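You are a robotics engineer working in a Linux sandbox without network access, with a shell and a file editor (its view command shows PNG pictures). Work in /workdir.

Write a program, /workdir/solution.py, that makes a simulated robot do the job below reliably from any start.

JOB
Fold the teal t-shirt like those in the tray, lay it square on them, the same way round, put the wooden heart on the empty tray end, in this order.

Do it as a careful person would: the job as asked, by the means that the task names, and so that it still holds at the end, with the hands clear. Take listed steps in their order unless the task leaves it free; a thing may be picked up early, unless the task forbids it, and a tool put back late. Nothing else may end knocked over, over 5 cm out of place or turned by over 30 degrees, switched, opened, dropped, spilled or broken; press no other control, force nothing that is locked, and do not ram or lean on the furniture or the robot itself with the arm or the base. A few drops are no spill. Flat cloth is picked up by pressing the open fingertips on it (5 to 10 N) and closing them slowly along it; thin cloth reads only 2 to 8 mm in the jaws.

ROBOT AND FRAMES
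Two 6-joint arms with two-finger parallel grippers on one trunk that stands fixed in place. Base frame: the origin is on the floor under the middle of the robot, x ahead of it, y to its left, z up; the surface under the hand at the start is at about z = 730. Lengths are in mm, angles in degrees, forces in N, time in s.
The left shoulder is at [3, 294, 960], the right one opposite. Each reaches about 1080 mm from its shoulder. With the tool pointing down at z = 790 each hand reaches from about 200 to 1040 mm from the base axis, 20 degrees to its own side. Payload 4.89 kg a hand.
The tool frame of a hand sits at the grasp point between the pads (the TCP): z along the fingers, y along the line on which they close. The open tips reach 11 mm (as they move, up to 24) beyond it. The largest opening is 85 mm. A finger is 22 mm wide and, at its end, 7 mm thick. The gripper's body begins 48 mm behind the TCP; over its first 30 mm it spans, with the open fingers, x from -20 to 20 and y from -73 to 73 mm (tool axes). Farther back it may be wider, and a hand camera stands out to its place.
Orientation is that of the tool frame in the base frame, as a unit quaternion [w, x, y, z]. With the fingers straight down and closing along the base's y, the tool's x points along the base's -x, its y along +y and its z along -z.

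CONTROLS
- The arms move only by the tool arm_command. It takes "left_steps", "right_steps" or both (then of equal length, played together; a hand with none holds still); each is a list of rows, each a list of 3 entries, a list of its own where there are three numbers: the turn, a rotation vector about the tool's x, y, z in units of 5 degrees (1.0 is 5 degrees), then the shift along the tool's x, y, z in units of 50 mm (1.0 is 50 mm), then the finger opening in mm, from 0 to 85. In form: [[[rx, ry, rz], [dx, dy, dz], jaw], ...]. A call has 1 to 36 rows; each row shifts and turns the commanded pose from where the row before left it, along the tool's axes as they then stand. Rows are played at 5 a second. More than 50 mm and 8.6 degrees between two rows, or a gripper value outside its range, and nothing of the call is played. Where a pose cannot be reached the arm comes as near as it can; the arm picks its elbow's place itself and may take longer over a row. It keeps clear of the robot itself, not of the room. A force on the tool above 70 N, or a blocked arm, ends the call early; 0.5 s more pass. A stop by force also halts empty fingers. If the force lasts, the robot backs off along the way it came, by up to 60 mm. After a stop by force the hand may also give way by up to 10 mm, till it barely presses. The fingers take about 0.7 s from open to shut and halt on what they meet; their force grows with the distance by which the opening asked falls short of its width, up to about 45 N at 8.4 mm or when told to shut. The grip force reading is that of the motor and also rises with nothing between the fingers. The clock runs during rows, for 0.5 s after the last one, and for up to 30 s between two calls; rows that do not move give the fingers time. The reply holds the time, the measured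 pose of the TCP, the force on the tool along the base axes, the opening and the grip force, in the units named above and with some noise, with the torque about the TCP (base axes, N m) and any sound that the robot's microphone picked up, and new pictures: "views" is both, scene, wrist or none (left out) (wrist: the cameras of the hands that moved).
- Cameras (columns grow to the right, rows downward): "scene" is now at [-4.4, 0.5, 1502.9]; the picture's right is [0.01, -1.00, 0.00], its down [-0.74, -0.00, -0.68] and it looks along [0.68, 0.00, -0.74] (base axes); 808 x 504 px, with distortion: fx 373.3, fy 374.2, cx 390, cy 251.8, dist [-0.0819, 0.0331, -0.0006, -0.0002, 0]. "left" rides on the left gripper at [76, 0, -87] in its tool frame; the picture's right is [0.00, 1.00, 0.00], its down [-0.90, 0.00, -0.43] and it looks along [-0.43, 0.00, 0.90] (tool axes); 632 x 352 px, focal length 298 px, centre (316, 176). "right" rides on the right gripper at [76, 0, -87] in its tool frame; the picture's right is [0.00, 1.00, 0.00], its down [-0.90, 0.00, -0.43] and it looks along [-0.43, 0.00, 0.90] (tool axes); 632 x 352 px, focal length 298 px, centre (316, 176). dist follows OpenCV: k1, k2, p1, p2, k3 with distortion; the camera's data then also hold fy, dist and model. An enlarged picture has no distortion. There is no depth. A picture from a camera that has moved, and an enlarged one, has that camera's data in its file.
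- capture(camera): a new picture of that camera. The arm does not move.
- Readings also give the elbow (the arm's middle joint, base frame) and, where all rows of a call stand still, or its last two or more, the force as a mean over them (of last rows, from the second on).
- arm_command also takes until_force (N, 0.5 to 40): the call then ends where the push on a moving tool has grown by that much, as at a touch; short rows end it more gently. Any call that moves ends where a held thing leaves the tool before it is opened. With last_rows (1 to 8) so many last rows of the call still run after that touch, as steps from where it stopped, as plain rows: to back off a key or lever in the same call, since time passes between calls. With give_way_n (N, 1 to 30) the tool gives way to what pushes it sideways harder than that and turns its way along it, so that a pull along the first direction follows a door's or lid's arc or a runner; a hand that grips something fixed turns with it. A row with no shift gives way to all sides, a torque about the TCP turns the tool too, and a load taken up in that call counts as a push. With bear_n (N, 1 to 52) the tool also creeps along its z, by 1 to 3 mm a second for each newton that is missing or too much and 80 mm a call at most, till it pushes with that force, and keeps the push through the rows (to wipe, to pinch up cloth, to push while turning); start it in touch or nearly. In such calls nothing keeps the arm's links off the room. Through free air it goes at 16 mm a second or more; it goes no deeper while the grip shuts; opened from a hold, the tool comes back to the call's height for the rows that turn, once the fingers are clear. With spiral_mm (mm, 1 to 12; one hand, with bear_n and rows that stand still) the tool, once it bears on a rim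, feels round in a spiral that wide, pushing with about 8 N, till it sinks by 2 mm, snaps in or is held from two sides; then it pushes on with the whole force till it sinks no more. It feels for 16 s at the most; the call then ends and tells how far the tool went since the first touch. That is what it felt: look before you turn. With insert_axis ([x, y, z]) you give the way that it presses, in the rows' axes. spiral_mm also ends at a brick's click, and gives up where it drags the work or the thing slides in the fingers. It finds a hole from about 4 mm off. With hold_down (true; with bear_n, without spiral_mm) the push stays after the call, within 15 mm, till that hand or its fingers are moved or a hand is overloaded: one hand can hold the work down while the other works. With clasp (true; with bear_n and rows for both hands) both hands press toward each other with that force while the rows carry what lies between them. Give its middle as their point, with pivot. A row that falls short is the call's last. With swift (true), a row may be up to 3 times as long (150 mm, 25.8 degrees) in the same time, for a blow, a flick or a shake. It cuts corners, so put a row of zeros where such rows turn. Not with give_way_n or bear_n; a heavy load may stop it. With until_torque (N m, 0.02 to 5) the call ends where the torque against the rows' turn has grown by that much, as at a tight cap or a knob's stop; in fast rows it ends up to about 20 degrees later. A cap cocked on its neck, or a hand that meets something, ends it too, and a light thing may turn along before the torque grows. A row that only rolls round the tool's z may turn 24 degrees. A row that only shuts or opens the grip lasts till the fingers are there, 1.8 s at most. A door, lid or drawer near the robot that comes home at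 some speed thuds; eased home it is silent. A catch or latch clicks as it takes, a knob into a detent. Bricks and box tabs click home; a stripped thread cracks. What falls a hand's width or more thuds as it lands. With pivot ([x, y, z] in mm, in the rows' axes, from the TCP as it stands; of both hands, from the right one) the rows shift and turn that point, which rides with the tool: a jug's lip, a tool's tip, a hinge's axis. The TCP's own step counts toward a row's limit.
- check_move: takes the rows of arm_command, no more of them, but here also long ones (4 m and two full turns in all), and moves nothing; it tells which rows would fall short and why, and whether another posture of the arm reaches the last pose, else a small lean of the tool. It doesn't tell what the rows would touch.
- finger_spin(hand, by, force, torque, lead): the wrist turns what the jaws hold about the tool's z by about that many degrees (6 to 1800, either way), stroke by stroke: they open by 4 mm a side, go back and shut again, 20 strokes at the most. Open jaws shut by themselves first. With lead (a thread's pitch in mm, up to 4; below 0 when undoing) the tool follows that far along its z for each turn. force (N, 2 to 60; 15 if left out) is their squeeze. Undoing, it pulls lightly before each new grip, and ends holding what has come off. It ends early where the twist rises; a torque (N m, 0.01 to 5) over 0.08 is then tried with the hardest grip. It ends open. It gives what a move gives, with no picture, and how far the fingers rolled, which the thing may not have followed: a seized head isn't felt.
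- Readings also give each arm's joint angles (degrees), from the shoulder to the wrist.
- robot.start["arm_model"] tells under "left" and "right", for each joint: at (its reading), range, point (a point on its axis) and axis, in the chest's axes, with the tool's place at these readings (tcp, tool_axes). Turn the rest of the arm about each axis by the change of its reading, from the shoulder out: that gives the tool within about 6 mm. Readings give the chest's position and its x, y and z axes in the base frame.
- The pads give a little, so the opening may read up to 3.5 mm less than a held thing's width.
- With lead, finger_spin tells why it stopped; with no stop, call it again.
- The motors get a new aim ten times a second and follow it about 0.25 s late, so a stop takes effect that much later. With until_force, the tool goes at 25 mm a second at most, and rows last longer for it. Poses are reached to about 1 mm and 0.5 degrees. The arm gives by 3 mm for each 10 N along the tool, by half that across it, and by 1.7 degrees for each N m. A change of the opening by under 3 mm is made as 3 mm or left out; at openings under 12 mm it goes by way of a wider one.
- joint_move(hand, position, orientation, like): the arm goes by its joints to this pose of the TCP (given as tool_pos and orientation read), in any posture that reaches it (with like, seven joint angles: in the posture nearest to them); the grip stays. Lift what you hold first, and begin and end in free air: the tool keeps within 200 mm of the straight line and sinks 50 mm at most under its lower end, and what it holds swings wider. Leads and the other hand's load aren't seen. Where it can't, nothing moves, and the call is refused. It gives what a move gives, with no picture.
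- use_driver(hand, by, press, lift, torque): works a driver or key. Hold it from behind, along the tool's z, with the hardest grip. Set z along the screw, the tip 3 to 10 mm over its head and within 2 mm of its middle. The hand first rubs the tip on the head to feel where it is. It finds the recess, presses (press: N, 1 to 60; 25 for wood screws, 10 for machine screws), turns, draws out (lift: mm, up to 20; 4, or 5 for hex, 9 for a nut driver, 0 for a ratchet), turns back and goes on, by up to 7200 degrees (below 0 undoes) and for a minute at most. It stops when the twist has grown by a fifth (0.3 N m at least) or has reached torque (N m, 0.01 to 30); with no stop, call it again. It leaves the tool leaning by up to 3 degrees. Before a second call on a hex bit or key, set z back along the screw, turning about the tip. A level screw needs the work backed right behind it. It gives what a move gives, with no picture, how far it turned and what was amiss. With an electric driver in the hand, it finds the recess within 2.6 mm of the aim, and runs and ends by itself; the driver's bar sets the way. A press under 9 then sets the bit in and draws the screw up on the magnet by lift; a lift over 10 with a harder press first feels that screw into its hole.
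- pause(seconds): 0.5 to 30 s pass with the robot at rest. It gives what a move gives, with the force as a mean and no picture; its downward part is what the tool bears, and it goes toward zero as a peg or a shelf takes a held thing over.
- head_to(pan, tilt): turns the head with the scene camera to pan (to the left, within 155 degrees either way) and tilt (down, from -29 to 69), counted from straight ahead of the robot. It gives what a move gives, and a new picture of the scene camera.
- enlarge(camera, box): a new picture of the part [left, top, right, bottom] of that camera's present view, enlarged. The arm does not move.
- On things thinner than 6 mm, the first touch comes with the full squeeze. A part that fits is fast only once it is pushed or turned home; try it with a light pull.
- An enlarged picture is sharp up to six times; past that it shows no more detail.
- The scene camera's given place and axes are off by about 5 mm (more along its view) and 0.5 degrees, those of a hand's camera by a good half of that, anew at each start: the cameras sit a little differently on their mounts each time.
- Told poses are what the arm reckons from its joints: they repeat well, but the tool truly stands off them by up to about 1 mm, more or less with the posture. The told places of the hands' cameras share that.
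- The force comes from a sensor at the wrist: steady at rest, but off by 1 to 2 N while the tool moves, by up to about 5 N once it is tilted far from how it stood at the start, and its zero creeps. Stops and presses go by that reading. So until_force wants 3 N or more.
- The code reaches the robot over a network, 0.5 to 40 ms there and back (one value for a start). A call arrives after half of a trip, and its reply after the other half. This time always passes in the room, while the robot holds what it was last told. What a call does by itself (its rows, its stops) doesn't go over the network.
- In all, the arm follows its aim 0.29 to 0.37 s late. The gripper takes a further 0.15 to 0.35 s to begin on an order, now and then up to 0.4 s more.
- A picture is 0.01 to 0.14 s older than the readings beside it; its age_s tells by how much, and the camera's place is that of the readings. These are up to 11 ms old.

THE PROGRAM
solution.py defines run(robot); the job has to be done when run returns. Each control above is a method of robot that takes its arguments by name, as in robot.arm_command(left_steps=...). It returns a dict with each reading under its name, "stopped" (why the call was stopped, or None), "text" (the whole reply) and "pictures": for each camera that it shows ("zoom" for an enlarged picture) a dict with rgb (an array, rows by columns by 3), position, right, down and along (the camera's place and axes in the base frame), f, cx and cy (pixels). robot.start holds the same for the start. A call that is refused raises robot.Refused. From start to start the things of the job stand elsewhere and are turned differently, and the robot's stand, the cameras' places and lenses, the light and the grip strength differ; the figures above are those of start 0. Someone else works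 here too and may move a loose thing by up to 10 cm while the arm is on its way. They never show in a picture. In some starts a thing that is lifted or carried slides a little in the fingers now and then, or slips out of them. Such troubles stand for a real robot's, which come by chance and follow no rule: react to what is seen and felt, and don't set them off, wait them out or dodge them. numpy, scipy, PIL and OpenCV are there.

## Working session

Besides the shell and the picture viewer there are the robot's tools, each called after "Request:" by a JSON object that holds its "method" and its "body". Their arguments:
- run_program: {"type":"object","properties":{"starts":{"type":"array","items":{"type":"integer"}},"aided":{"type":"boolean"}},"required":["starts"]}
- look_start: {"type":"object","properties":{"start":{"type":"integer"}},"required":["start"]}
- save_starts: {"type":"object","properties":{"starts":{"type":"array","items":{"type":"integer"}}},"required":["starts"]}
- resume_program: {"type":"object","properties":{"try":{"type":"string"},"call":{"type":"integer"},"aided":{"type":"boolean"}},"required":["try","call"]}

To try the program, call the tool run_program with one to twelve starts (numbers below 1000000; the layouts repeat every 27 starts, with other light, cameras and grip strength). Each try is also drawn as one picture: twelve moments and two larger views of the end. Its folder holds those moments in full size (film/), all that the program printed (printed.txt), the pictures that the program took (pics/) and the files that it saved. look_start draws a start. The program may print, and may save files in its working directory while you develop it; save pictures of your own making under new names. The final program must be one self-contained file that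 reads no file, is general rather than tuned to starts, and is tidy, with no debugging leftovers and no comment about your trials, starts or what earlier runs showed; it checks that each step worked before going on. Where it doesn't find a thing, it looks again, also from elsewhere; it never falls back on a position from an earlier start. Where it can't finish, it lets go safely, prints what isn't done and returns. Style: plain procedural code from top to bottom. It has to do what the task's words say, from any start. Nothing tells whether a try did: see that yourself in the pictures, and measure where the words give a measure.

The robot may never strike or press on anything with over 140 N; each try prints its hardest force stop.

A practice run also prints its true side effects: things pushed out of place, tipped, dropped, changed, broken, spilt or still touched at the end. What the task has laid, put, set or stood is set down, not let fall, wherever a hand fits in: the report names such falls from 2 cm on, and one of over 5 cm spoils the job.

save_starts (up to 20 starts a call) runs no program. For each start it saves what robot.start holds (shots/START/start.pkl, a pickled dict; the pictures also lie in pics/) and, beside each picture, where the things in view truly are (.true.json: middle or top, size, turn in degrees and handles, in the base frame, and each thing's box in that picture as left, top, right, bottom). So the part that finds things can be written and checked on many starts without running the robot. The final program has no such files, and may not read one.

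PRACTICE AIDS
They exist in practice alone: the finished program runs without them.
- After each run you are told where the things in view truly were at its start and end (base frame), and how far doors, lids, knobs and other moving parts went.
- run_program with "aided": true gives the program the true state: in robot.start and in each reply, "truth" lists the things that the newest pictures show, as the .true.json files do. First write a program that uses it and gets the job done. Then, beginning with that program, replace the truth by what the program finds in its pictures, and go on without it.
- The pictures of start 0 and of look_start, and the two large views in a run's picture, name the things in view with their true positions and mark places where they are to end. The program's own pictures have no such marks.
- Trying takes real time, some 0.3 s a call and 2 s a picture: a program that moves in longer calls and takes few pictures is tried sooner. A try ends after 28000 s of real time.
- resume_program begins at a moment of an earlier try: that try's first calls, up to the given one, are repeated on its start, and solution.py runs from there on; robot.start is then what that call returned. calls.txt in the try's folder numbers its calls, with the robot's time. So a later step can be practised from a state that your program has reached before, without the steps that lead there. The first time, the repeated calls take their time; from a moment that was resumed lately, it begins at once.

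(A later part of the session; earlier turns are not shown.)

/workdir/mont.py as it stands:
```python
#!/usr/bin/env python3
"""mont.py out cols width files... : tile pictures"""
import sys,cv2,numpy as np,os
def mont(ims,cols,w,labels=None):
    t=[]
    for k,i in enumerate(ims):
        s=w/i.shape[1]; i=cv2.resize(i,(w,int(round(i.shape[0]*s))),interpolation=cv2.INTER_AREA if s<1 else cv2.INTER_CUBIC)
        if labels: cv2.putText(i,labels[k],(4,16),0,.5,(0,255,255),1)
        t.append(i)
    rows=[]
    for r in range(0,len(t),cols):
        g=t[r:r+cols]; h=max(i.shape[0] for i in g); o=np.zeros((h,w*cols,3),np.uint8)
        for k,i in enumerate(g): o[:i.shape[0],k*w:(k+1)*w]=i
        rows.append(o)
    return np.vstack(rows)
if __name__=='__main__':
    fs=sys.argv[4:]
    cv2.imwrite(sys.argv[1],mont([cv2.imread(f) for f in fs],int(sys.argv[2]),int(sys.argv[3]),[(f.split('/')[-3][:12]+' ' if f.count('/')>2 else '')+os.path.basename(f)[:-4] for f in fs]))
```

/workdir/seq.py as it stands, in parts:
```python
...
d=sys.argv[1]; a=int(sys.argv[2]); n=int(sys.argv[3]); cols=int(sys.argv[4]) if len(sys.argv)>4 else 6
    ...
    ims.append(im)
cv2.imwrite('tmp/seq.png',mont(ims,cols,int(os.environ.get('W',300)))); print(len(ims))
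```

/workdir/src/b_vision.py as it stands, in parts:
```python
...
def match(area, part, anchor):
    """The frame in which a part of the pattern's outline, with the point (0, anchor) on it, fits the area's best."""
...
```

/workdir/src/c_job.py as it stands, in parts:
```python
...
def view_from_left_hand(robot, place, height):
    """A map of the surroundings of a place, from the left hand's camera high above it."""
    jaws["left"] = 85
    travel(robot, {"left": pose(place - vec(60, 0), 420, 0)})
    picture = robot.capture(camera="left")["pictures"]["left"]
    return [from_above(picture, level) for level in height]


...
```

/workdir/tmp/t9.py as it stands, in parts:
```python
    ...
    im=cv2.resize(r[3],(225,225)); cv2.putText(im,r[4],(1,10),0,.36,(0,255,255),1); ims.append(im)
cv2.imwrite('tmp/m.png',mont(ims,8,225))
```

Request:
{"method": "run_program", "body": {"starts": [0,1,2,4,5,7,9,10,12,13,20,21]}}

```text
start 0: the program ran to its end; ended at 331 s after 180 calls; force stops 0; side effects: kid tee is still touched; picture: runs/015_start0/film.png
truly, at the start (base frame, mm): teal t-shirt middle [612.0, -378.0, 763.0], its own corners (two of the hem, then the upper outer ends) [[533.0, -326.0, 732.0], [709.0, -305.0, 735.0], [680.0, -374.0, 731.0], [590.0, -381.0, 731.0]], the middle of its top edge [677.0, -396.0, 732.0], 18% lying open; wooden heart middle [857.0, -383.0, 739.0], turned 137.0 degrees; empty tray end top [609.0, 401.0, 734.0], turned -98.0 degrees
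truly, at the end (base frame, mm): teal t-shirt middle [434.0, -125.0, 743.0], its own corners (two of the hem, then the upper outer ends) [[638.0, -78.0, 732.0], [486.0, -45.0, 732.0], [326.0, -86.0, 731.0], [500.0, -322.0, 744.0]], the middle of its top edge [459.0, -120.0, 745.0], 48% lying open; wooden heart middle [857.0, -383.0, 739.0], turned 137.0 degrees
EXC KeyError('time cap')

start 1: the program ran to its end; ended at 331 s after 190 calls; force stops 0; side effects: kid tee is still touched; picture: runs/015_start1/film.png
truly, at the start (base frame, mm): teal t-shirt middle [632.0, -300.0, 763.0], its own corners (two of the hem, then the upper outer ends) [[564.0, -233.0, 732.0], [741.0, -245.0, 735.0], [700.0, -308.0, 731.0], [610.0, -299.0, 731.0]], the middle of its top edge [692.0, -329.0, 732.0], 18% lying open; wooden heart middle [789.0, -288.0, 739.0], turned -173.0 degrees; empty tray end top [527.0, 434.0, 734.0], turned -103.0 degrees; folded purple t-shirt middle [696.0, 390.0, 765.0], turned -102.0 degrees
truly, at the end (base frame, mm): teal t-shirt middle [448.0, -107.0, 744.0], its own corners (two of the hem, then the upper outer ends) [[465.0, 113.0, 737.0], [454.0, 98.0, 731.0], [564.0, -210.0, 731.0], [545.0, -216.0, 749.0]], the middle of its top edge [411.0, -296.0, 731.0], 32% lying open; wooden heart middle [897.0, -423.0, 739.0], turned -173.0 degrees; gift tray middle [649.0, 406.0, 738.0], turned -103.0 degrees
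truly, parts that move: ceiling light switch rocker turns from -7 (shut) to 7 (open) degrees: -7 at the start, -7 to -7 on the way, -7 at the end
EXC KeyError('time cap')

start 2: the program ran to its end; ended at 334 s after 162 calls; force stops 0; side effects: kid tee is still touched; picture: runs/015_start2/film.png
truly, at the start (base frame, mm): teal t-shirt middle [687.0, 16.0, 763.0], its own corners (two of the hem, then the upper outer ends) [[606.0, 65.0, 732.0], [780.0, 94.0, 735.0], [755.0, 23.0, 731.0], [666.0, 12.0, 731.0]], the middle of its top edge [753.0, 1.0, 732.0], 18% lying open; wooden heart middle [879.0, 70.0, 739.0], turned 180.0 degrees; empty tray end top [694.0, 710.0, 734.0], turned -79.0 degrees
truly, at the end (base frame, mm): teal t-shirt middle [470.0, 194.0, 747.0], its own corners (two of the hem, then the upper outer ends) [[505.0, 418.0, 739.0], [501.0, 313.0, 732.0], [393.0, 11.0, 752.0], [540.0, 203.0, 738.0]], the middle of its top edge [531.0, 78.0, 734.0], 39% lying open; wooden heart middle [904.0, -57.0, 739.0], turned -158.0 degrees; gift tray middle [816.0, 734.0, 738.0], turned -79.0 degrees
EXC KeyError('time cap')

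start 4: the program ran to its end; ended at 332 s after 172 calls; force stops 0; side effects: kid tee is still touched; picture: runs/015_start4/film.png
truly, at the start (base frame, mm): teal t-shirt middle [634.0, -352.0, 763.0], its own corners (two of the hem, then the upper outer ends) [[572.0, -281.0, 732.0], [747.0, -307.0, 735.0], [701.0, -366.0, 731.0], [613.0, -349.0, 731.0]], the middle of its top edge [692.0, -386.0, 732.0], 18% lying open; wooden heart middle [962.0, -384.0, 739.0], turned 34.0 degrees; empty tray end top [686.0, 428.0, 734.0], turned -107.0 degrees
truly, at the end (base frame, mm): teal t-shirt middle [562.0, -48.0, 736.0], its own corners (two of the hem, then the upper outer ends) [[799.0, 32.0, 746.0], [761.0, -111.0, 746.0], [441.0, -90.0, 755.0], [510.0, 84.0, 731.0]], the middle of its top edge [368.0, -61.0, 732.0], 64% lying open; empty tray end top [686.0, 428.0, 734.0], turned -107.0 degrees; folded purple t-shirt middle [852.0, 372.0, 765.0], turned -106.0 degrees; folded yellow t-shirt middle [861.0, 372.0, 744.0], turned -109.0 degrees; gift tray middle [805.0, 391.0, 738.0], turned -107.0 degrees
EXC KeyError('time cap')

start 5: the program ran to its end; ended at 326 s after 210 calls; force stops 0; side effects: none; picture: runs/015_start5/film.png
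truly, at the start (base frame, mm): teal t-shirt middle [662.0, -310.0, 763.0], its own corners (two of the hem, then the upper outer ends) [[594.0, -244.0, 732.0], [770.0, -254.0, 735.0], [730.0, -317.0, 731.0], [640.0, -309.0, 731.0]], the middle of its top edge [723.0, -338.0, 732.0], 18% lying open; wooden heart middle [887.0, -326.0, 739.0], turned -15.0 degrees; empty tray end top [631.0, 433.0, 734.0], turned -93.0 degrees
truly, at the end (base frame, mm): teal t-shirt middle [785.0, 422.0, 788.0], its own corners (two of the hem, then the upper outer ends) [[879.0, 474.0, 784.0], [878.0, 377.0, 783.0], [813.0, 375.0, 789.0], [799.0, 460.0, 783.0]], the middle of its top edge [889.0, 425.0, 778.0], 24% lying open; wooden heart middle [630.0, 434.0, 743.0], turned -21.0 degrees; empty tray end top [629.0, 436.0, 734.0], turned -94.0 degrees

start 7: the program ran to its end; ended at 336 s after 175 calls; force stops 0; side effects: kid tee is still touched; picture: runs/015_start7/film.png
truly, at the start (base frame, mm): teal t-shirt middle [595.0, -366.0, 763.0], its own corners (two of the hem, then the upper outer ends) [[543.0, -287.0, 732.0], [713.0, -335.0, 735.0], [660.0, -388.0, 731.0], [575.0, -360.0, 731.0]], the middle of its top edge [649.0, -407.0, 732.0], 19% lying open; wooden heart middle [935.0, -370.0, 739.0], turned -175.0 degrees; empty tray end top [609.0, 391.0, 734.0], turned -100.0 degrees; folded purple t-shirt middle [781.0, 355.0, 765.0], turned -99.0 degrees; gift tray middle [732.0, 368.0, 738.0], turned -100.0 degrees
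truly, at the end (base frame, mm): teal t-shirt middle [437.0, -100.0, 737.0], its own corners (two of the hem, then the upper outer ends) [[381.0, -383.0, 732.0], [594.0, -186.0, 741.0], [495.0, 100.0, 731.0], [528.0, -140.0, 731.0]], the middle of its top edge [416.0, 78.0, 732.0], 52% lying open; wooden heart middle [901.0, -467.0, 739.0], turned 177.0 degrees; empty tray end top [609.0, 391.0, 734.0], turned -100.0 degrees
EXC KeyError('time cap')

start 9: the program ran to its end; ended at 333 s after 205 calls; force stops 0; side effects: kid tee is still touched; picture: runs/015_start9/film.png
truly, at the start (base frame, mm): teal t-shirt middle [572.0, -428.0, 763.0], its own corners (two of the hem, then the upper outer ends) [[492.0, -378.0, 732.0], [666.0, -351.0, 735.0], [640.0, -421.0, 731.0], [551.0, -432.0, 731.0]], the middle of its top edge [638.0, -444.0, 732.0], 18% lying open; wooden heart middle [816.0, -322.0, 739.0], turned 22.0 degrees; empty tray end top [637.0, 329.0, 734.0], turned -69.0 degrees; gift tray middle [753.0, 374.0, 738.0], turned -69.0 degrees
truly, at the end (base frame, mm): teal t-shirt middle [496.0, -109.0, 737.0], its own corners (two of the hem, then the upper outer ends) [[573.0, -75.0, 753.0], [424.0, 64.0, 747.0], [705.0, -3.0, 735.0], [414.0, -382.0, 756.0]], the middle of its top edge [597.0, -239.0, 732.0], 62% lying open; wooden heart middle [900.0, -451.0, 739.0], turned -2.0 degrees; gift tray middle [727.0, 360.0, 738.0], turned -69.0 degrees
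EXC KeyError('time cap')

start 10: the program ran to its end; ended at 302 s after 179 calls; force stops 0; side effects: none; picture: runs/015_start10/film.png
truly, at the start (base frame, mm): teal t-shirt middle [743.0, -332.0, 763.0], its own corners (two of the hem, then the upper outer ends) [[650.0, -314.0, 732.0], [803.0, -226.0, 735.0], [804.0, -301.0, 731.0], [724.0, -343.0, 731.0]], the middle of its top edge [810.0, -323.0, 732.0], 18% lying open; wooden heart middle [953.0, -296.0, 739.0], turned -143.0 degrees; empty tray end top [784.0, 414.0, 734.0], turned -86.0 degrees
truly, at the end (base frame, mm): teal t-shirt middle [941.0, 416.0, 793.0], its own corners (two of the hem, then the upper outer ends) [[995.0, 523.0, 767.0], [1012.0, 374.0, 780.0], [962.0, 384.0, 794.0], [962.0, 460.0, 790.0]], the middle of its top edge [1065.0, 426.0, 779.0], 29% lying open; wooden heart middle [779.0, 417.0, 743.0], turned -99.0 degrees; empty tray end top [786.0, 411.0, 734.0], turned -86.0 degrees
truly, parts that move: ceiling light switch rocker turns from -7 (shut) to 7 (open) degrees: -7 at the start, -7 to -7 on the way, -7 at the end

start 12: the program ran to its end; ended at 335 s after 177 calls; force stops 0; side effects: kid tee is still touched; picture: runs/015_start12/film.png
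truly, at the start (base frame, mm): teal t-shirt middle [588.0, -504.0, 763.0], its own corners (two of the hem, then the upper outer ends) [[524.0, -434.0, 732.0], [700.0, -456.0, 735.0], [656.0, -516.0, 731.0], [567.0, -502.0, 731.0]], the middle of its top edge [647.0, -536.0, 732.0], 18% lying open; wooden heart middle [763.0, -520.0, 739.0], turned -178.0 degrees; empty tray end top [606.0, 234.0, 734.0], turned -76.0 degrees
truly, at the end (base frame, mm): teal t-shirt middle [488.0, -357.0, 745.0], its own corners (two of the hem, then the upper outer ends) [[506.0, -129.0, 732.0], [443.0, -310.0, 737.0], [485.0, -534.0, 752.0], [539.0, -297.0, 733.0]], the middle of its top edge [578.0, -407.0, 739.0], 41% lying open; wooden heart middle [763.0, -520.0, 739.0], turned -178.0 degrees; empty tray end top [606.0, 234.0, 734.0], turned -76.0 degrees
EXC KeyError('time cap')

start 13: the program ran to its end; ended at 331 s after 191 calls; force stops 0; side effects: kid tee is still touched; picture: runs/015_start13/film.png
truly, at the start (base frame, mm): teal t-shirt middle [576.0, -175.0, 763.0], its own corners (two of the hem, then the upper outer ends) [[501.0, -118.0, 732.0], [677.0, -107.0, 735.0], [645.0, -175.0, 731.0], [555.0, -177.0, 731.0]], the middle of its top edge [640.0, -196.0, 732.0], 18% lying open; wooden heart middle [749.0, -183.0, 739.0], turned 114.0 degrees; empty tray end top [528.0, 649.0, 734.0], turned -98.0 degrees
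truly, at the end (base frame, mm): teal t-shirt middle [448.0, 73.0, 744.0], its own corners (two of the hem, then the upper outer ends) [[461.0, -152.0, 751.0], [540.0, -11.0, 732.0], [431.0, 151.0, 731.0], [402.0, 142.0, 740.0]], the middle of its top edge [448.0, 245.0, 732.0], 36% lying open; empty tray end top [528.0, 649.0, 734.0], turned -98.0 degrees; gift tray middle [652.0, 633.0, 738.0], turned -98.0 degrees
truly, parts that move: ceiling light switch rocker turns from -7 (shut) to 7 (open) degrees: -7 at the start, -7 to -7 on the way, -7 at the end
EXC KeyError('time cap')

start 20: the program ran to its end; ended at 286 s after 184 calls; force stops 0; side effects: none; picture: runs/015_start20/film.png
truly, at the start (base frame, mm): teal t-shirt middle [725.0, -312.0, 763.0], its own corners (two of the hem, then the upper outer ends) [[641.0, -269.0, 732.0], [813.0, -229.0, 735.0], [792.0, -301.0, 731.0], [704.0, -318.0, 731.0]], the middle of its top edge [791.0, -323.0, 732.0], 18% lying open; wooden heart middle [874.0, -349.0, 739.0], turned -176.0 degrees; empty tray end top [676.0, 455.0, 734.0], turned -99.0 degrees; folded purple t-shirt middle [848.0, 424.0, 765.0], turned -97.0 degrees; gift tray middle [800.0, 436.0, 738.0], turned -99.0 degrees; folded yellow t-shirt middle [858.0, 420.0, 744.0], turned -100.0 degrees
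truly, at the end (base frame, mm): teal t-shirt middle [843.0, 433.0, 791.0], its own corners (two of the hem, then the upper outer ends) [[929.0, 488.0, 785.0], [900.0, 366.0, 785.0], [859.0, 400.0, 787.0], [890.0, 475.0, 791.0]], the middle of its top edge [961.0, 413.0, 776.0], 28% lying open; wooden heart middle [677.0, 462.0, 743.0], turned -157.0 degrees; empty tray end top [676.0, 458.0, 734.0], turned -99.0 degrees
truly, parts that move: window handle turns from 0 (shut) to 90 (open) degrees: 0 at the start, 0 to 0 on the way, 0 at the end; ceiling light switch rocker turns from -7 (shut) to 7 (open) degrees: -7 at the start, -7 to -7 on the way, -7 at the end

start 21: the program ran to its end; ended at 331 s after 168 calls; force stops 0; side effects: none; picture: runs/015_start21/film.png
truly, at the start (base frame, mm): teal t-shirt middle [533.0, -512.0, 763.0], its own corners (two of the hem, then the upper outer ends) [[463.0, -450.0, 732.0], [639.0, -453.0, 735.0], [602.0, -517.0, 731.0], [512.0, -512.0, 731.0]], the middle of its top edge [595.0, -539.0, 732.0], 18% lying open; wooden heart middle [719.0, -484.0, 739.0], turned 137.0 degrees; empty tray end top [625.0, 260.0, 734.0], turned -92.0 degrees
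truly, at the end (base frame, mm): teal t-shirt middle [461.0, -212.0, 743.0], its own corners (two of the hem, then the upper outer ends) [[436.0, -417.0, 732.0], [548.0, -391.0, 732.0], [525.0, -72.0, 733.0], [581.0, -182.0, 738.0]], the middle of its top edge [381.0, -30.0, 753.0], 43% lying open; wooden heart middle [906.0, -565.0, 739.0], turned 125.0 degrees; empty tray end top [625.0, 260.0, 734.0], turned -92.0 degrees
EXC KeyError('time cap')
```

```bash
cd /workdir; cat > rows.py <<'EOF'
#!/usr/bin/env python3
"""rows.py batch n width starts... : one row of states per run"""
import sys,subprocess,cv2,numpy as np,glob
b,n,w=sys.argv[1],int(sys.argv[2]),int(sys.argv[3]); rows=[]
for s in sys.argv[4:] or sorted(int(d.split('start')[1]) for d in glob.glob(f'runs/{b}_*')):
    subprocess.run(f'W={w} python3 seq.py {b}_start{s} 1 {n} {n}',shell=True,capture_output=True); im=cv2.imread('tmp/seq.png'); cv2.putText(im,str(s),(w-60,w-30),0,.7,(0,0,255),2); rows.append(im)
cv2.imwrite('tmp/m.png',np.vstack(rows))
EOF
python3 rows.py 015 10 180 0 1 2 4 5 7; cp tmp/m.png tmp/m1.png;  python3 rows.py 015 10 180 9 10 12 13 20 21; grep -E "^(Spreading|Trying|Taking|Stopped|Pinching)" runs/015_*/log.txt | cut -c10-150
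```

```text
start0/log.txt:Trying again: a move was stopped: stopped in row 11 (left hand): the held thing left the tool; the commanded pose is now the m
start1/log.txt:Pinching again: the right hand has no hold of the shirt
start1/log.txt:Pinching again: the right hand has no hold of the shirt
start1/log.txt:Trying again: the right hand has no hold of the shirt
start13/log.txt:Pinching again: the right hand has no hold of the shirt
start13/log.txt:Pinching again: the left hand has no hold of the shirt
start13/log.txt:Trying again: the right hand has no hold of the shirt
start5/log.txt:Trying again: the heart is not in the jaws
start5/log.txt:Trying again: a move was stopped: stopped in row 4 (right hand): the held thing left the tool; the commanded pose is now the m
start5/log.txt:Trying again: a finger came down on the heart
start9/log.txt:Trying again: the shirt on the pile is not neat
```

View /workdir/tmp/m1.png

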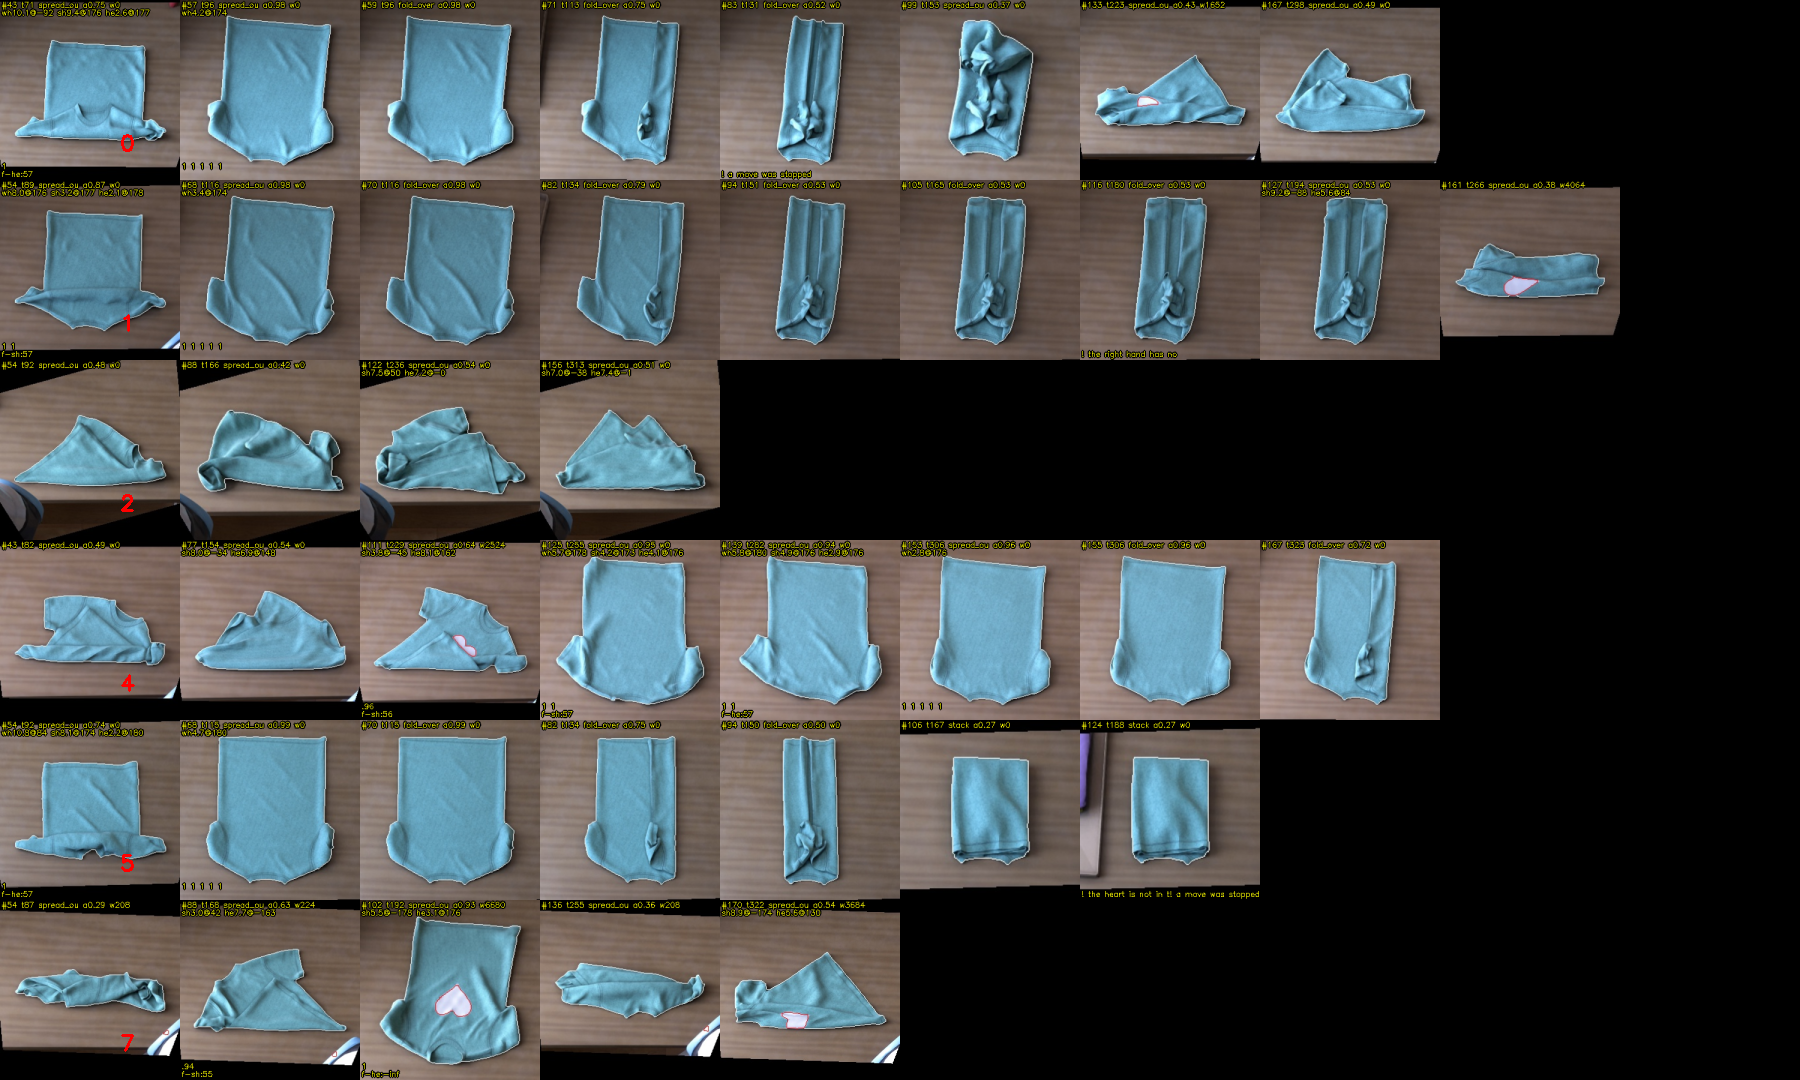

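View /workdir/tmp/m.png

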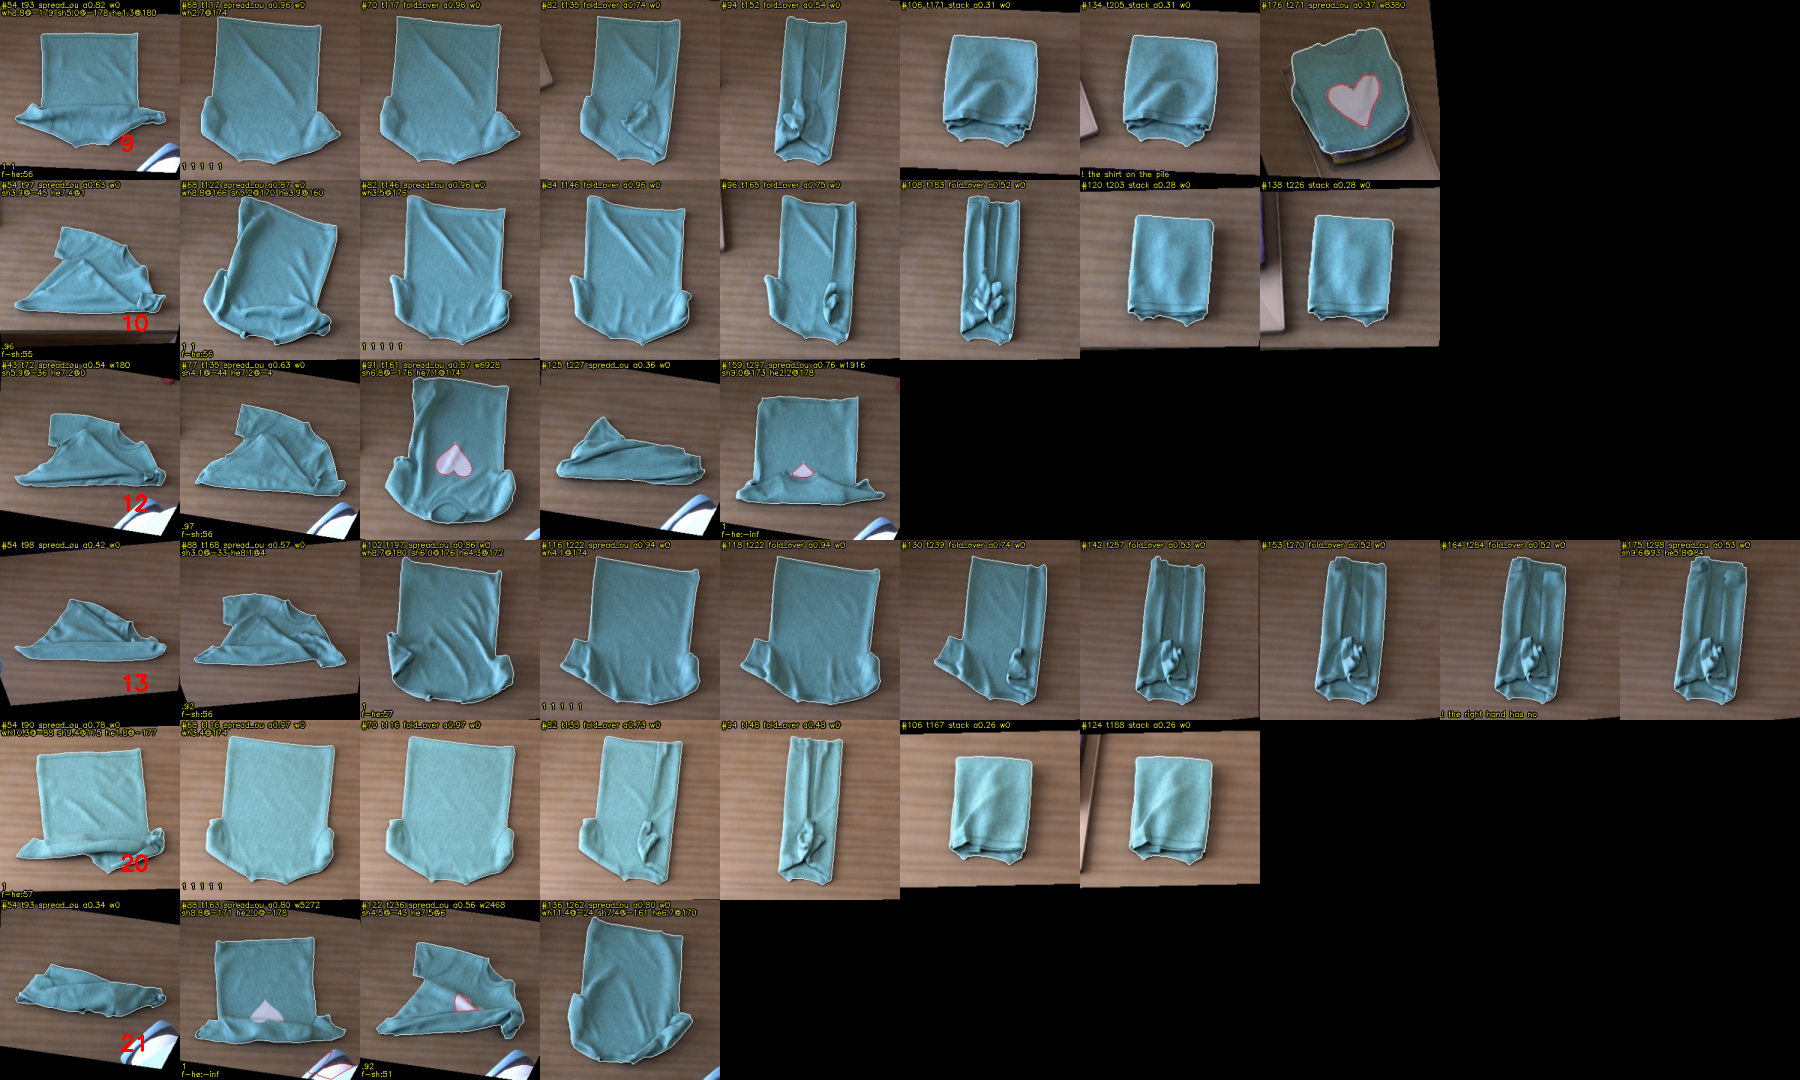

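```bash
cd /workdir; cat > ends.py <<'EOF'
#!/usr/bin/env python3
"""ends.py batch : last look at the stack per run + the rectangle numbers"""
import sys,glob,re,cv2
from mont import mont
ims=[];lab=[]
for d in sorted(glob.glob(f'runs/{sys.argv[1]}_*'),key=lambda d:int(d.split('start')[1])):
    L=open(d+'/log.txt').read().split('\n')
    for k,l in enumerate(L):
        m=re.match(r'#(\d+) view_from_left_hand.* capture',l)
        if m and glob.glob(f'{d}/v{int(m.group(1)):03d}_check.jpg'):
            ims.append(cv2.imread(f'{d}/v{int(m.group(1)):03d}_check.jpg')); lab.append(d.split('start')[1]+' #'+m.group(1))
cv2.imwrite('tmp/m.png',mont(ims,int(sys.argv[2]),int(sys.argv[3]),lab))
EOF
for s in 5 9 10 20; do echo == $s; grep -E "RECT" runs/015_start$s/log.txt | tail -n +2| cut -c1-70; ls runs/015_start$s/*lefthand* | xargs -n1 basename | tr '\n' ' '; done; for s in 0 1 13 5 9 10 20; do echo == $s; awk '/RECT/{r++} r>=2' runs/015_start$s/log.txt | grep -E "pinch<fold_over<fold .*\|l|carry<fold_over" | head -3 | cut -c1-150; done
```

```text
== 5
  RECT [606. -56.] -179.0 440 x 165 beyond [ 2. 10.]
  RECT [496. -60.] 180.0 226 x 170 beyond [ 1. 11.]
  RECT [794. 421.] 0.9 212 x 183 beyond [7. 9.]
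  RECT [584. 205.] -2.5 207 x 173 beyond [5. 7.]
  RECT [496. -60.] 180.0 226 x 170 beyond [ 1. 11.]
  RECT [580. 208.] -1.5 215 x 171 beyond [6. 9.]
v109_lefthand.jpg v119_lefthand.jpg v121_lefthand.jpg v137_lefthand.jpg v189_lefthand.jpg v199_lefthand.jpg v209_lefthand.jpg == 9
  RECT [602. -81.] 173.5 429 x 182 beyond [4. 9.]
  RECT [498. -70.] 173.5 227 x 198 beyond [ 4. 10.]
  RECT [785. 384.] 23.5 212 x 173 beyond [4. 7.]
  RECT [582. 274.] 21.7 206 x 173 beyond [6. 8.]
  RECT [498. -71.] 176.5 227 x 198 beyond [ 4. 12.]
  RECT [584. 275.] 19.7 228 x 213 beyond [13.  6.]
v109_lefthand.jpg v119_lefthand.jpg v129_lefthand.jpg v131_lefthand.jpg v147_lefthand.jpg v153_lefthand.jpg v163_lefthand.jpg v173_lefthand.jpg == 10
  RECT [683. -38.] 176.5 442 x 169 beyond [ 3. 14.]
  RECT [571. -33.] 175.5 226 x 177 beyond [ 2. 13.]
  RECT [971. 425.] 7.9 222 x 185 beyond [6. 9.]
  RECT [642. 242.] 5.0 206 x 173 beyond [6. 8.]
  RECT [571. -32.] 173.5 226 x 178 beyond [ 4. 11.]
  RECT [643. 250.] 0.0 223 x 196 beyond [12. 13.]
v123_lefthand.jpg v133_lefthand.jpg v135_lefthand.jpg v152_lefthand.jpg v168_lefthand.jpg v178_lefthand.jpg == 20
  RECT [570. -42.] 176.0 430 x 163 beyond [ 4. 10.]
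  RECT [464. -35.] 173.0 224 x 169 beyond [6. 9.]
  RECT [823. 433.] -4.9 211 x 186 beyond [5. 6.]
  RECT [580. 247.] -6.6 208 x 173 beyond [6. 8.]
  RECT [464. -35.] 173.0 224 x 169 beyond [5. 9.]
  RECT [588. 251.] -6.6 225 x 174 beyond [ 6. 12.]
v109_lefthand.jpg v119_lefthand.jpg v121_lefthand.jpg v137_lefthand.jpg v153_lefthand.jpg v163_lefthand.jpg v173_lefthand.jpg v183_lefthand.jpg == 0
#88 pinch<fold_over<fold t=139 |l [780. -32. 760.] F[ 2. -1.  4.] w1.5 |r [ 757. -154.  760.] F[0. 0. 5.] w1.5  
#89 go<carry<fold_over t=142 |l [583.  -7. 928.] F[ 0. -1.  0.] w0.0 |r [ 562. -140.  925.] F[-0. -0. -0.] w1.5  stopped in row 11 (left hand): the he
== 1
#99 pinch<fold_over<fold t=158 |l [776. -22. 759.] F[ 3. -1.  8.] w3.0 |r [ 769. -154.  763.] F[-1. -2.  1.] w0.0  
#110 pinch<fold_over<fold t=173 |l [765. -18. 762.] F[ 2. -0.  4.] w1.5 |r [ 762. -155.  764.] F[-2. -2.  1.] w0.0  
#121 pinch<fold_over<fold t=187 |l [763. -18. 759.] F[ 2. -0. 10.] w3.0 |r [ 766. -157.  762.] F[-0. -2.  1.] w0.7  
== 13
#147 pinch<fold_over<fold t=263 |l [786.  53. 759.] F[ 2. -0.  6.] w1.2 |r [773. -78. 761.] F[0. 0. 2.] w0.0  
#158 pinch<fold_over<fold t=278 |l [772.  57. 762.] F[ 0. -0. -0.] w0.0 |r [761. -73. 760.] F[-0.  0.  3.] w1.9  
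#169 pinch<fold_over<fold t=291 |l [773.  56. 758.] F[ 1. -0.  4.] w1.9 |r [760. -77. 760.] F[-1.  0.  2.] w0.0  
== 5
#99 pinch<fold_over<fold t=156 |l [795.  10. 758.] F[2. 0. 8.] w1.6 |r [ 797. -115.  760.] F[ 2. -1.  9.] w2.8  
#100 go<carry<fold_over t=161 |l [385.   9. 774.] F[-0. -0. -0.] w1.6 |r [ 392. -122.  777.] F[0. 0. 1.] w2.4  
== 9
#99 pinch<fold_over<fold t=159 |l [802. -30. 760.] F[ 2. -0.  4.] w1.9 |r [ 797. -180.  761.] F[1. 2. 3.] w1.6  
#100 go<carry<fold_over t=164 |l [405.  18. 774.] F[ 0. -0. -1.] w1.9 |r [ 403. -134.  780.] F[-2.  1.  0.] w1.1  
== 10
#113 pinch<fold_over<fold t=191 |l [864.  15. 760.] F[2. 1. 6.] w2.0 |r [ 856. -111.  762.] F[ 1. -0.  2.] w1.6  
#114 go<carry<fold_over t=197 |l [447.  43. 776.] F[-1.  2.  1.] w2.0 |r [448. -93. 777.] F[-1. -3. -0.] w1.3  
== 20
#99 pinch<fold_over<fold t=156 |l [774.  -3. 759.] F[2. 0. 7.] w3.2 |r [ 762. -128.  761.] F[2. 0. 3.] w2.4  
#100 go<carry<fold_over t=161 |l [378.  35. 775.] F[2. 1. 2.] w2.8 |r [368. -93. 778.] F[ 1. -0.  1.] w2.0  
```

```bash
cd /workdir; python3 mont.py tmp/m.png 4 450 runs/015_start5/v137_lefthand.jpg runs/015_start9/v147_lefthand.jpg runs/015_start10/v152_lefthand.jpg runs/015_start20/v137_lefthand.jpg runs/015_start1/v094_fold_over.jpg runs/015_start1/v096_off.jpg runs/015_start1/v097_off.jpg runs/015_start1/v105_fold_over.jpg; sed -n '/^#95 /,/^#101 /p' runs/015_start1/log.txt | cut -c1-170;  sed -n '/^#138 /,/^#186 /p' runs/015_start5/log.txt | cut -c1-150 | grep -vE "park|capture"
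```

```text
#95 go<travel<pinch t=154 |l [814. -27. 885.] F[-0. -1. -1.] w40.3 |r [ 791. -172.  886.] F[-2. -1.  0.] w39.6  
     ["left joints allow a turn about the tool's z of: [90.0, -250.0]", "right joints allow a turn about the tool's z of: [250.0, -90.0]"]
#96 pinch<fold_over<fold t=154 capture 
  OFFSET [809. -38.] [-18.  10.] 0.024
#97 pinch<fold_over<fold t=154 capture 
  OFFSET [ 791. -163.] [-6. 14.] 0.022
#98 go<pinch<fold_over t=156 |l [795. -18. 768.] F[ 1. -1. -1.] w40.3 |r [ 787. -158.  768.] F[-2. -2.  2.] w39.6  
     ["left joints allow a turn about the tool's z of: [90.0, -250.0]", "right joints allow a turn about the tool's z of: [250.0, -90.0]"]
#99 pinch<fold_over<fold t=158 |l [776. -22. 759.] F[ 3. -1.  8.] w3.0 |r [ 769. -154.  763.] F[-1. -2.  1.] w0.0  
     ["left joints allow a turn about the tool's z of: [90.0, -250.0]", "right joints allow a turn about the tool's z of: [250.0, -90.0]"]
Pinching again: the right hand has no hold of the shirt
#100 set_jaws<release<fold_over t=161 |l [776. -22. 760.] F[ 1. -1. -1.] w39.6 |r [ 769. -154.  763.] F[-2. -1.  1.] w40.0  
     ["left joints allow a turn about the tool's z of: [90.0, -250.0]", "right joints allow a turn about the tool's z of: [250.0, -90.0]"]
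#101 go<release<fold_over t=162 |l [784.  -1. 804.] F[-0. -2. -1.] w39.6 |r [ 772. -176.  813.] F[-2. -1.  0.] w40.0  
     ["left joints allow a turn about the tool's z of: [130.0, -220.0]"]
  RECT [580. 208.] -1.5 215 x 171 beyond [6. 9.]
  HEART [ 914. -409.]
#140 go<travel<move_heart t=217 |r [ 914. -410.  923.] F[-0.  0.  0.] w72.4  
     ["right joints allow a turn about the tool's z of: [180.0, -160.0]"]
#142 go<move_heart<place_heart t=220 |r [ 898. -413.  777.] F[-0. -0.  1.] w72.4  
     ["right joints allow a turn about the tool's z of: [180.0, -160.0]"]
#143 go<move_heart<place_heart t=221 |r [ 898. -412.  754.] F[-0. -1.  1.] w72.4  
     ["right joints allow a turn about the tool's z of: [180.0, -160.0]"]
#144 set_jaws<move_heart<place_heart t=223 |r [ 898. -412.  754.] F[ 0. -0.  1.] w0.0  
     ["right joints allow a turn about the tool's z of: [180.0, -160.0]"]
#145 set_jaws<move_heart<place_heart t=224 |r [ 898. -412.  754.] F[ 0. -0.  1.] w58.0  
     ["right joints allow a turn about the tool's z of: [180.0, -160.0]"]
#146 go<move_heart<place_heart t=226 |r [ 898. -412.  865.] F[ 0. -1.  0.] w58.0  
     ["right joints allow a turn about the tool's z of: [180.0, -160.0]"]
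     ["right joints allow a turn about the tool's z of: [220.0, -130.0]"]
Trying again: the heart is not in the jaws
#148 set_jaws<release<let_go t=230 |l [ 330.  500. 1074.] F[ 0. -0. -0.] w40.0 |r [ 330. -502. 1073.] F[ 1.  0. -0.] w40.0  
     ["left joints allow a turn about the tool's z of: [130.0, -220.0]", "right joints allow a turn about the tool's z of: [220.0, -130.0]"]
#149 go<release<let_go t=231 |l [ 330.  499. 1129.] F[ 0. -0. -1.] w40.0 |r [ 330. -501. 1128.] F[ 0. -1. -0.] w40.0  
     ["left joints allow a turn about the tool's z of: [130.0, -220.0]", "right joints allow a turn about the tool's z of: [220.0, -130.0]"]
     ["left joints allow a turn about the tool's z of: [130.0, -220.0]", "right joints allow a turn about the tool's z of: [220.0, -130.0]"]
  HEART [ 996. -377.]
#152 go<travel<move_heart t=235 |r [ 991. -377.  924.] F[0. 0. 0.] w72.0  
     ["right joints allow a turn about the tool's z of: [180.0, -160.0]"]
#154 go<move_heart<place_heart t=236 |r [ 976. -383.  779.] F[-0.  1.  1.] w72.0  
     ["right joints allow a turn about the tool's z of: [180.0, -160.0]"]
#155 go<move_heart<place_heart t=238 |r [ 976. -383.  755.] F[ 0. -0.  1.] w72.0  
     ["right joints allow a turn about the tool's z of: [180.0, -160.0]"]
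#156 set_jaws<move_heart<place_heart t=239 |r [ 976. -383.  756.] F[ 0. -0.  0.] w40.4  
     ["right joints allow a turn about the tool's z of: [180.0, -160.0]"]
#157 go<move_heart<place_heart t=247 |r [409. 133. 782.] F[-1. -1. -0.] w40.4  
     ["right joints allow a turn about the tool's z of: [150.0, -190.0]"]
#158 go<move_heart<place_heart t=249 |r [416. 224. 782.] F[ 0. -0.  0.] w0.0  stopped in row 4 (right hand): the held thing left the tool;
     ["right joints allow a turn about the tool's z of: [150.0, -200.0]", 'stopped in row 4 (right hand): the held thing left the tool; the commanded 
#159 set_jaws<move_heart<place_heart t=250 |r [416. 224. 782.] F[-0. -0.  0.] w58.9  
     ["right joints allow a turn about the tool's z of: [150.0, -200.0]"]
#160 go<move_heart<place_heart t=252 |r [416. 224. 892.] F[ 0. -1.  0.] w58.9  
     ["right joints allow a turn about the tool's z of: [150.0, -200.0]"]
     ["right joints allow a turn about the tool's z of: [220.0, -130.0]"]
Trying again: a move was stopped: stopped in row 4 (right hand): the held thing left the tool; the commanded pose is now the measured one
#162 set_jaws<release<let_go t=255 |l [ 330.  500. 1074.] F[ 0. -0. -0.] w40.0 |r [ 330. -499. 1074.] F[ 0. -0.  1.] w39.6  
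     ["left joints allow a turn about the tool's z of: [130.0, -220.0]", "right joints allow a turn about the tool's z of: [220.0, -130.0]"]
#163 go<release<let_go t=256 |l [ 330.  500. 1129.] F[ 0.  0. -1.] w40.0 |r [ 330. -499. 1129.] F[-0.  0. -0.] w39.6  
     ["left joints allow a turn about the tool's z of: [130.0, -220.0]", "right joints allow a turn about the tool's z of: [220.0, -130.0]"]
     ["left joints allow a turn about the tool's z of: [130.0, -220.0]", "right joints allow a turn about the tool's z of: [220.0, -130.0]"]
  HEART [462. 242.]
#166 go<travel<move_heart t=259 |r [461. 241. 921.] F[-0.  0.  1.] w72.8  
     ["right joints allow a turn about the tool's z of: [180.0, -160.0]"]
#168 go<move_heart<place_heart t=261 |r [457. 238. 779.] F[-1. -2.  5.] w75.2  
     ["right joints allow a turn about the tool's z of: [170.0, -170.0]"]
#169 go<move_heart<place_heart t=262 |r [455. 238. 766.] F[-2. -1.  5.] w76.5  stopped in row 4 (right hand): the force on the tool changed
     ["right joints allow a turn about the tool's z of: [170.0, -170.0]"]
#170 set_jaws<move_heart<place_heart t=264 |r [455. 238. 767.] F[-1. -0.  0.] w76.8  
     ["right joints allow a turn about the tool's z of: [170.0, -170.0]"]
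#171 go<move_heart<place_heart t=266 |r [457. 237. 875.] F[-0. -0.  0.] w76.8  
     ["right joints allow a turn about the tool's z of: [170.0, -170.0]"]
     ["right joints allow a turn about the tool's z of: [220.0, -130.0]"]
Trying again: a finger came down on the heart
#173 set_jaws<release<let_go t=269 |l [ 330.  500. 1074.] F[1. 0. 0.] w40.0 |r [ 330. -499. 1076.] F[-1. -1.  1.] w40.0  
     ["left joints allow a turn about the tool's z of: [130.0, -220.0]", "right joints allow a turn about the tool's z of: [220.0, -130.0]"]
#174 go<release<let_go t=270 |l [ 330.  500. 1128.] F[ 1. -0. -1.] w40.0 |r [ 330. -499. 1131.] F[-0. -0.  0.] w40.0  
     ["left joints allow a turn about the tool's z of: [130.0, -220.0]", "right joints allow a turn about the tool's z of: [220.0, -130.0]"]
     ["left joints allow a turn about the tool's z of: [130.0, -220.0]", "right joints allow a turn about the tool's z of: [220.0, -130.0]"]
  HEART [462. 242.]
#177 go<travel<move_heart t=274 |r [465. 241. 923.] F[0. 0. 2.] w72.0  
     ["right joints allow a turn about the tool's z of: [180.0, -160.0]"]
#179 go<move_heart<place_heart t=275 |r [456. 239. 778.] F[-0. -1.  2.] w72.0  
     ["right joints allow a turn about the tool's z of: [170.0, -180.0]"]
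#180 go<move_heart<place_heart t=277 |r [456. 238. 755.] F[-2.  0.  2.] w72.0  
     ["right joints allow a turn about the tool's z of: [170.0, -180.0]"]
#181 set_jaws<move_heart<place_heart t=279 |r [456. 238. 757.] F[-1. -2.  8.] w39.2  
     ["right joints allow a turn about the tool's z of: [170.0, -180.0]"]
#182 go<move_heart<place_heart t=284 |r [416. 224. 779.] F[-0.  0.  0.] w39.2  
     ["right joints allow a turn about the tool's z of: [150.0, -200.0]"]
#183 go<move_heart<place_heart t=286 |r [418. 225. 757.] F[-1. -1.  2.] w39.2  stopped in row 7 (right hand): the force on the tool changed
     ["right joints allow a turn about the tool's z of: [150.0, -200.0]"]
#184 set_jaws<move_heart<place_heart t=288 |r [418. 225. 757.] F[-0. -1.  1.] w58.0  
     ["right joints allow a turn about the tool's z of: [150.0, -200.0]"]
#185 go<move_heart<place_heart t=289 |r [417. 224. 867.] F[0. 0. 1.] w58.0  
     ["right joints allow a turn about the tool's z of: [150.0, -200.0]"]
```

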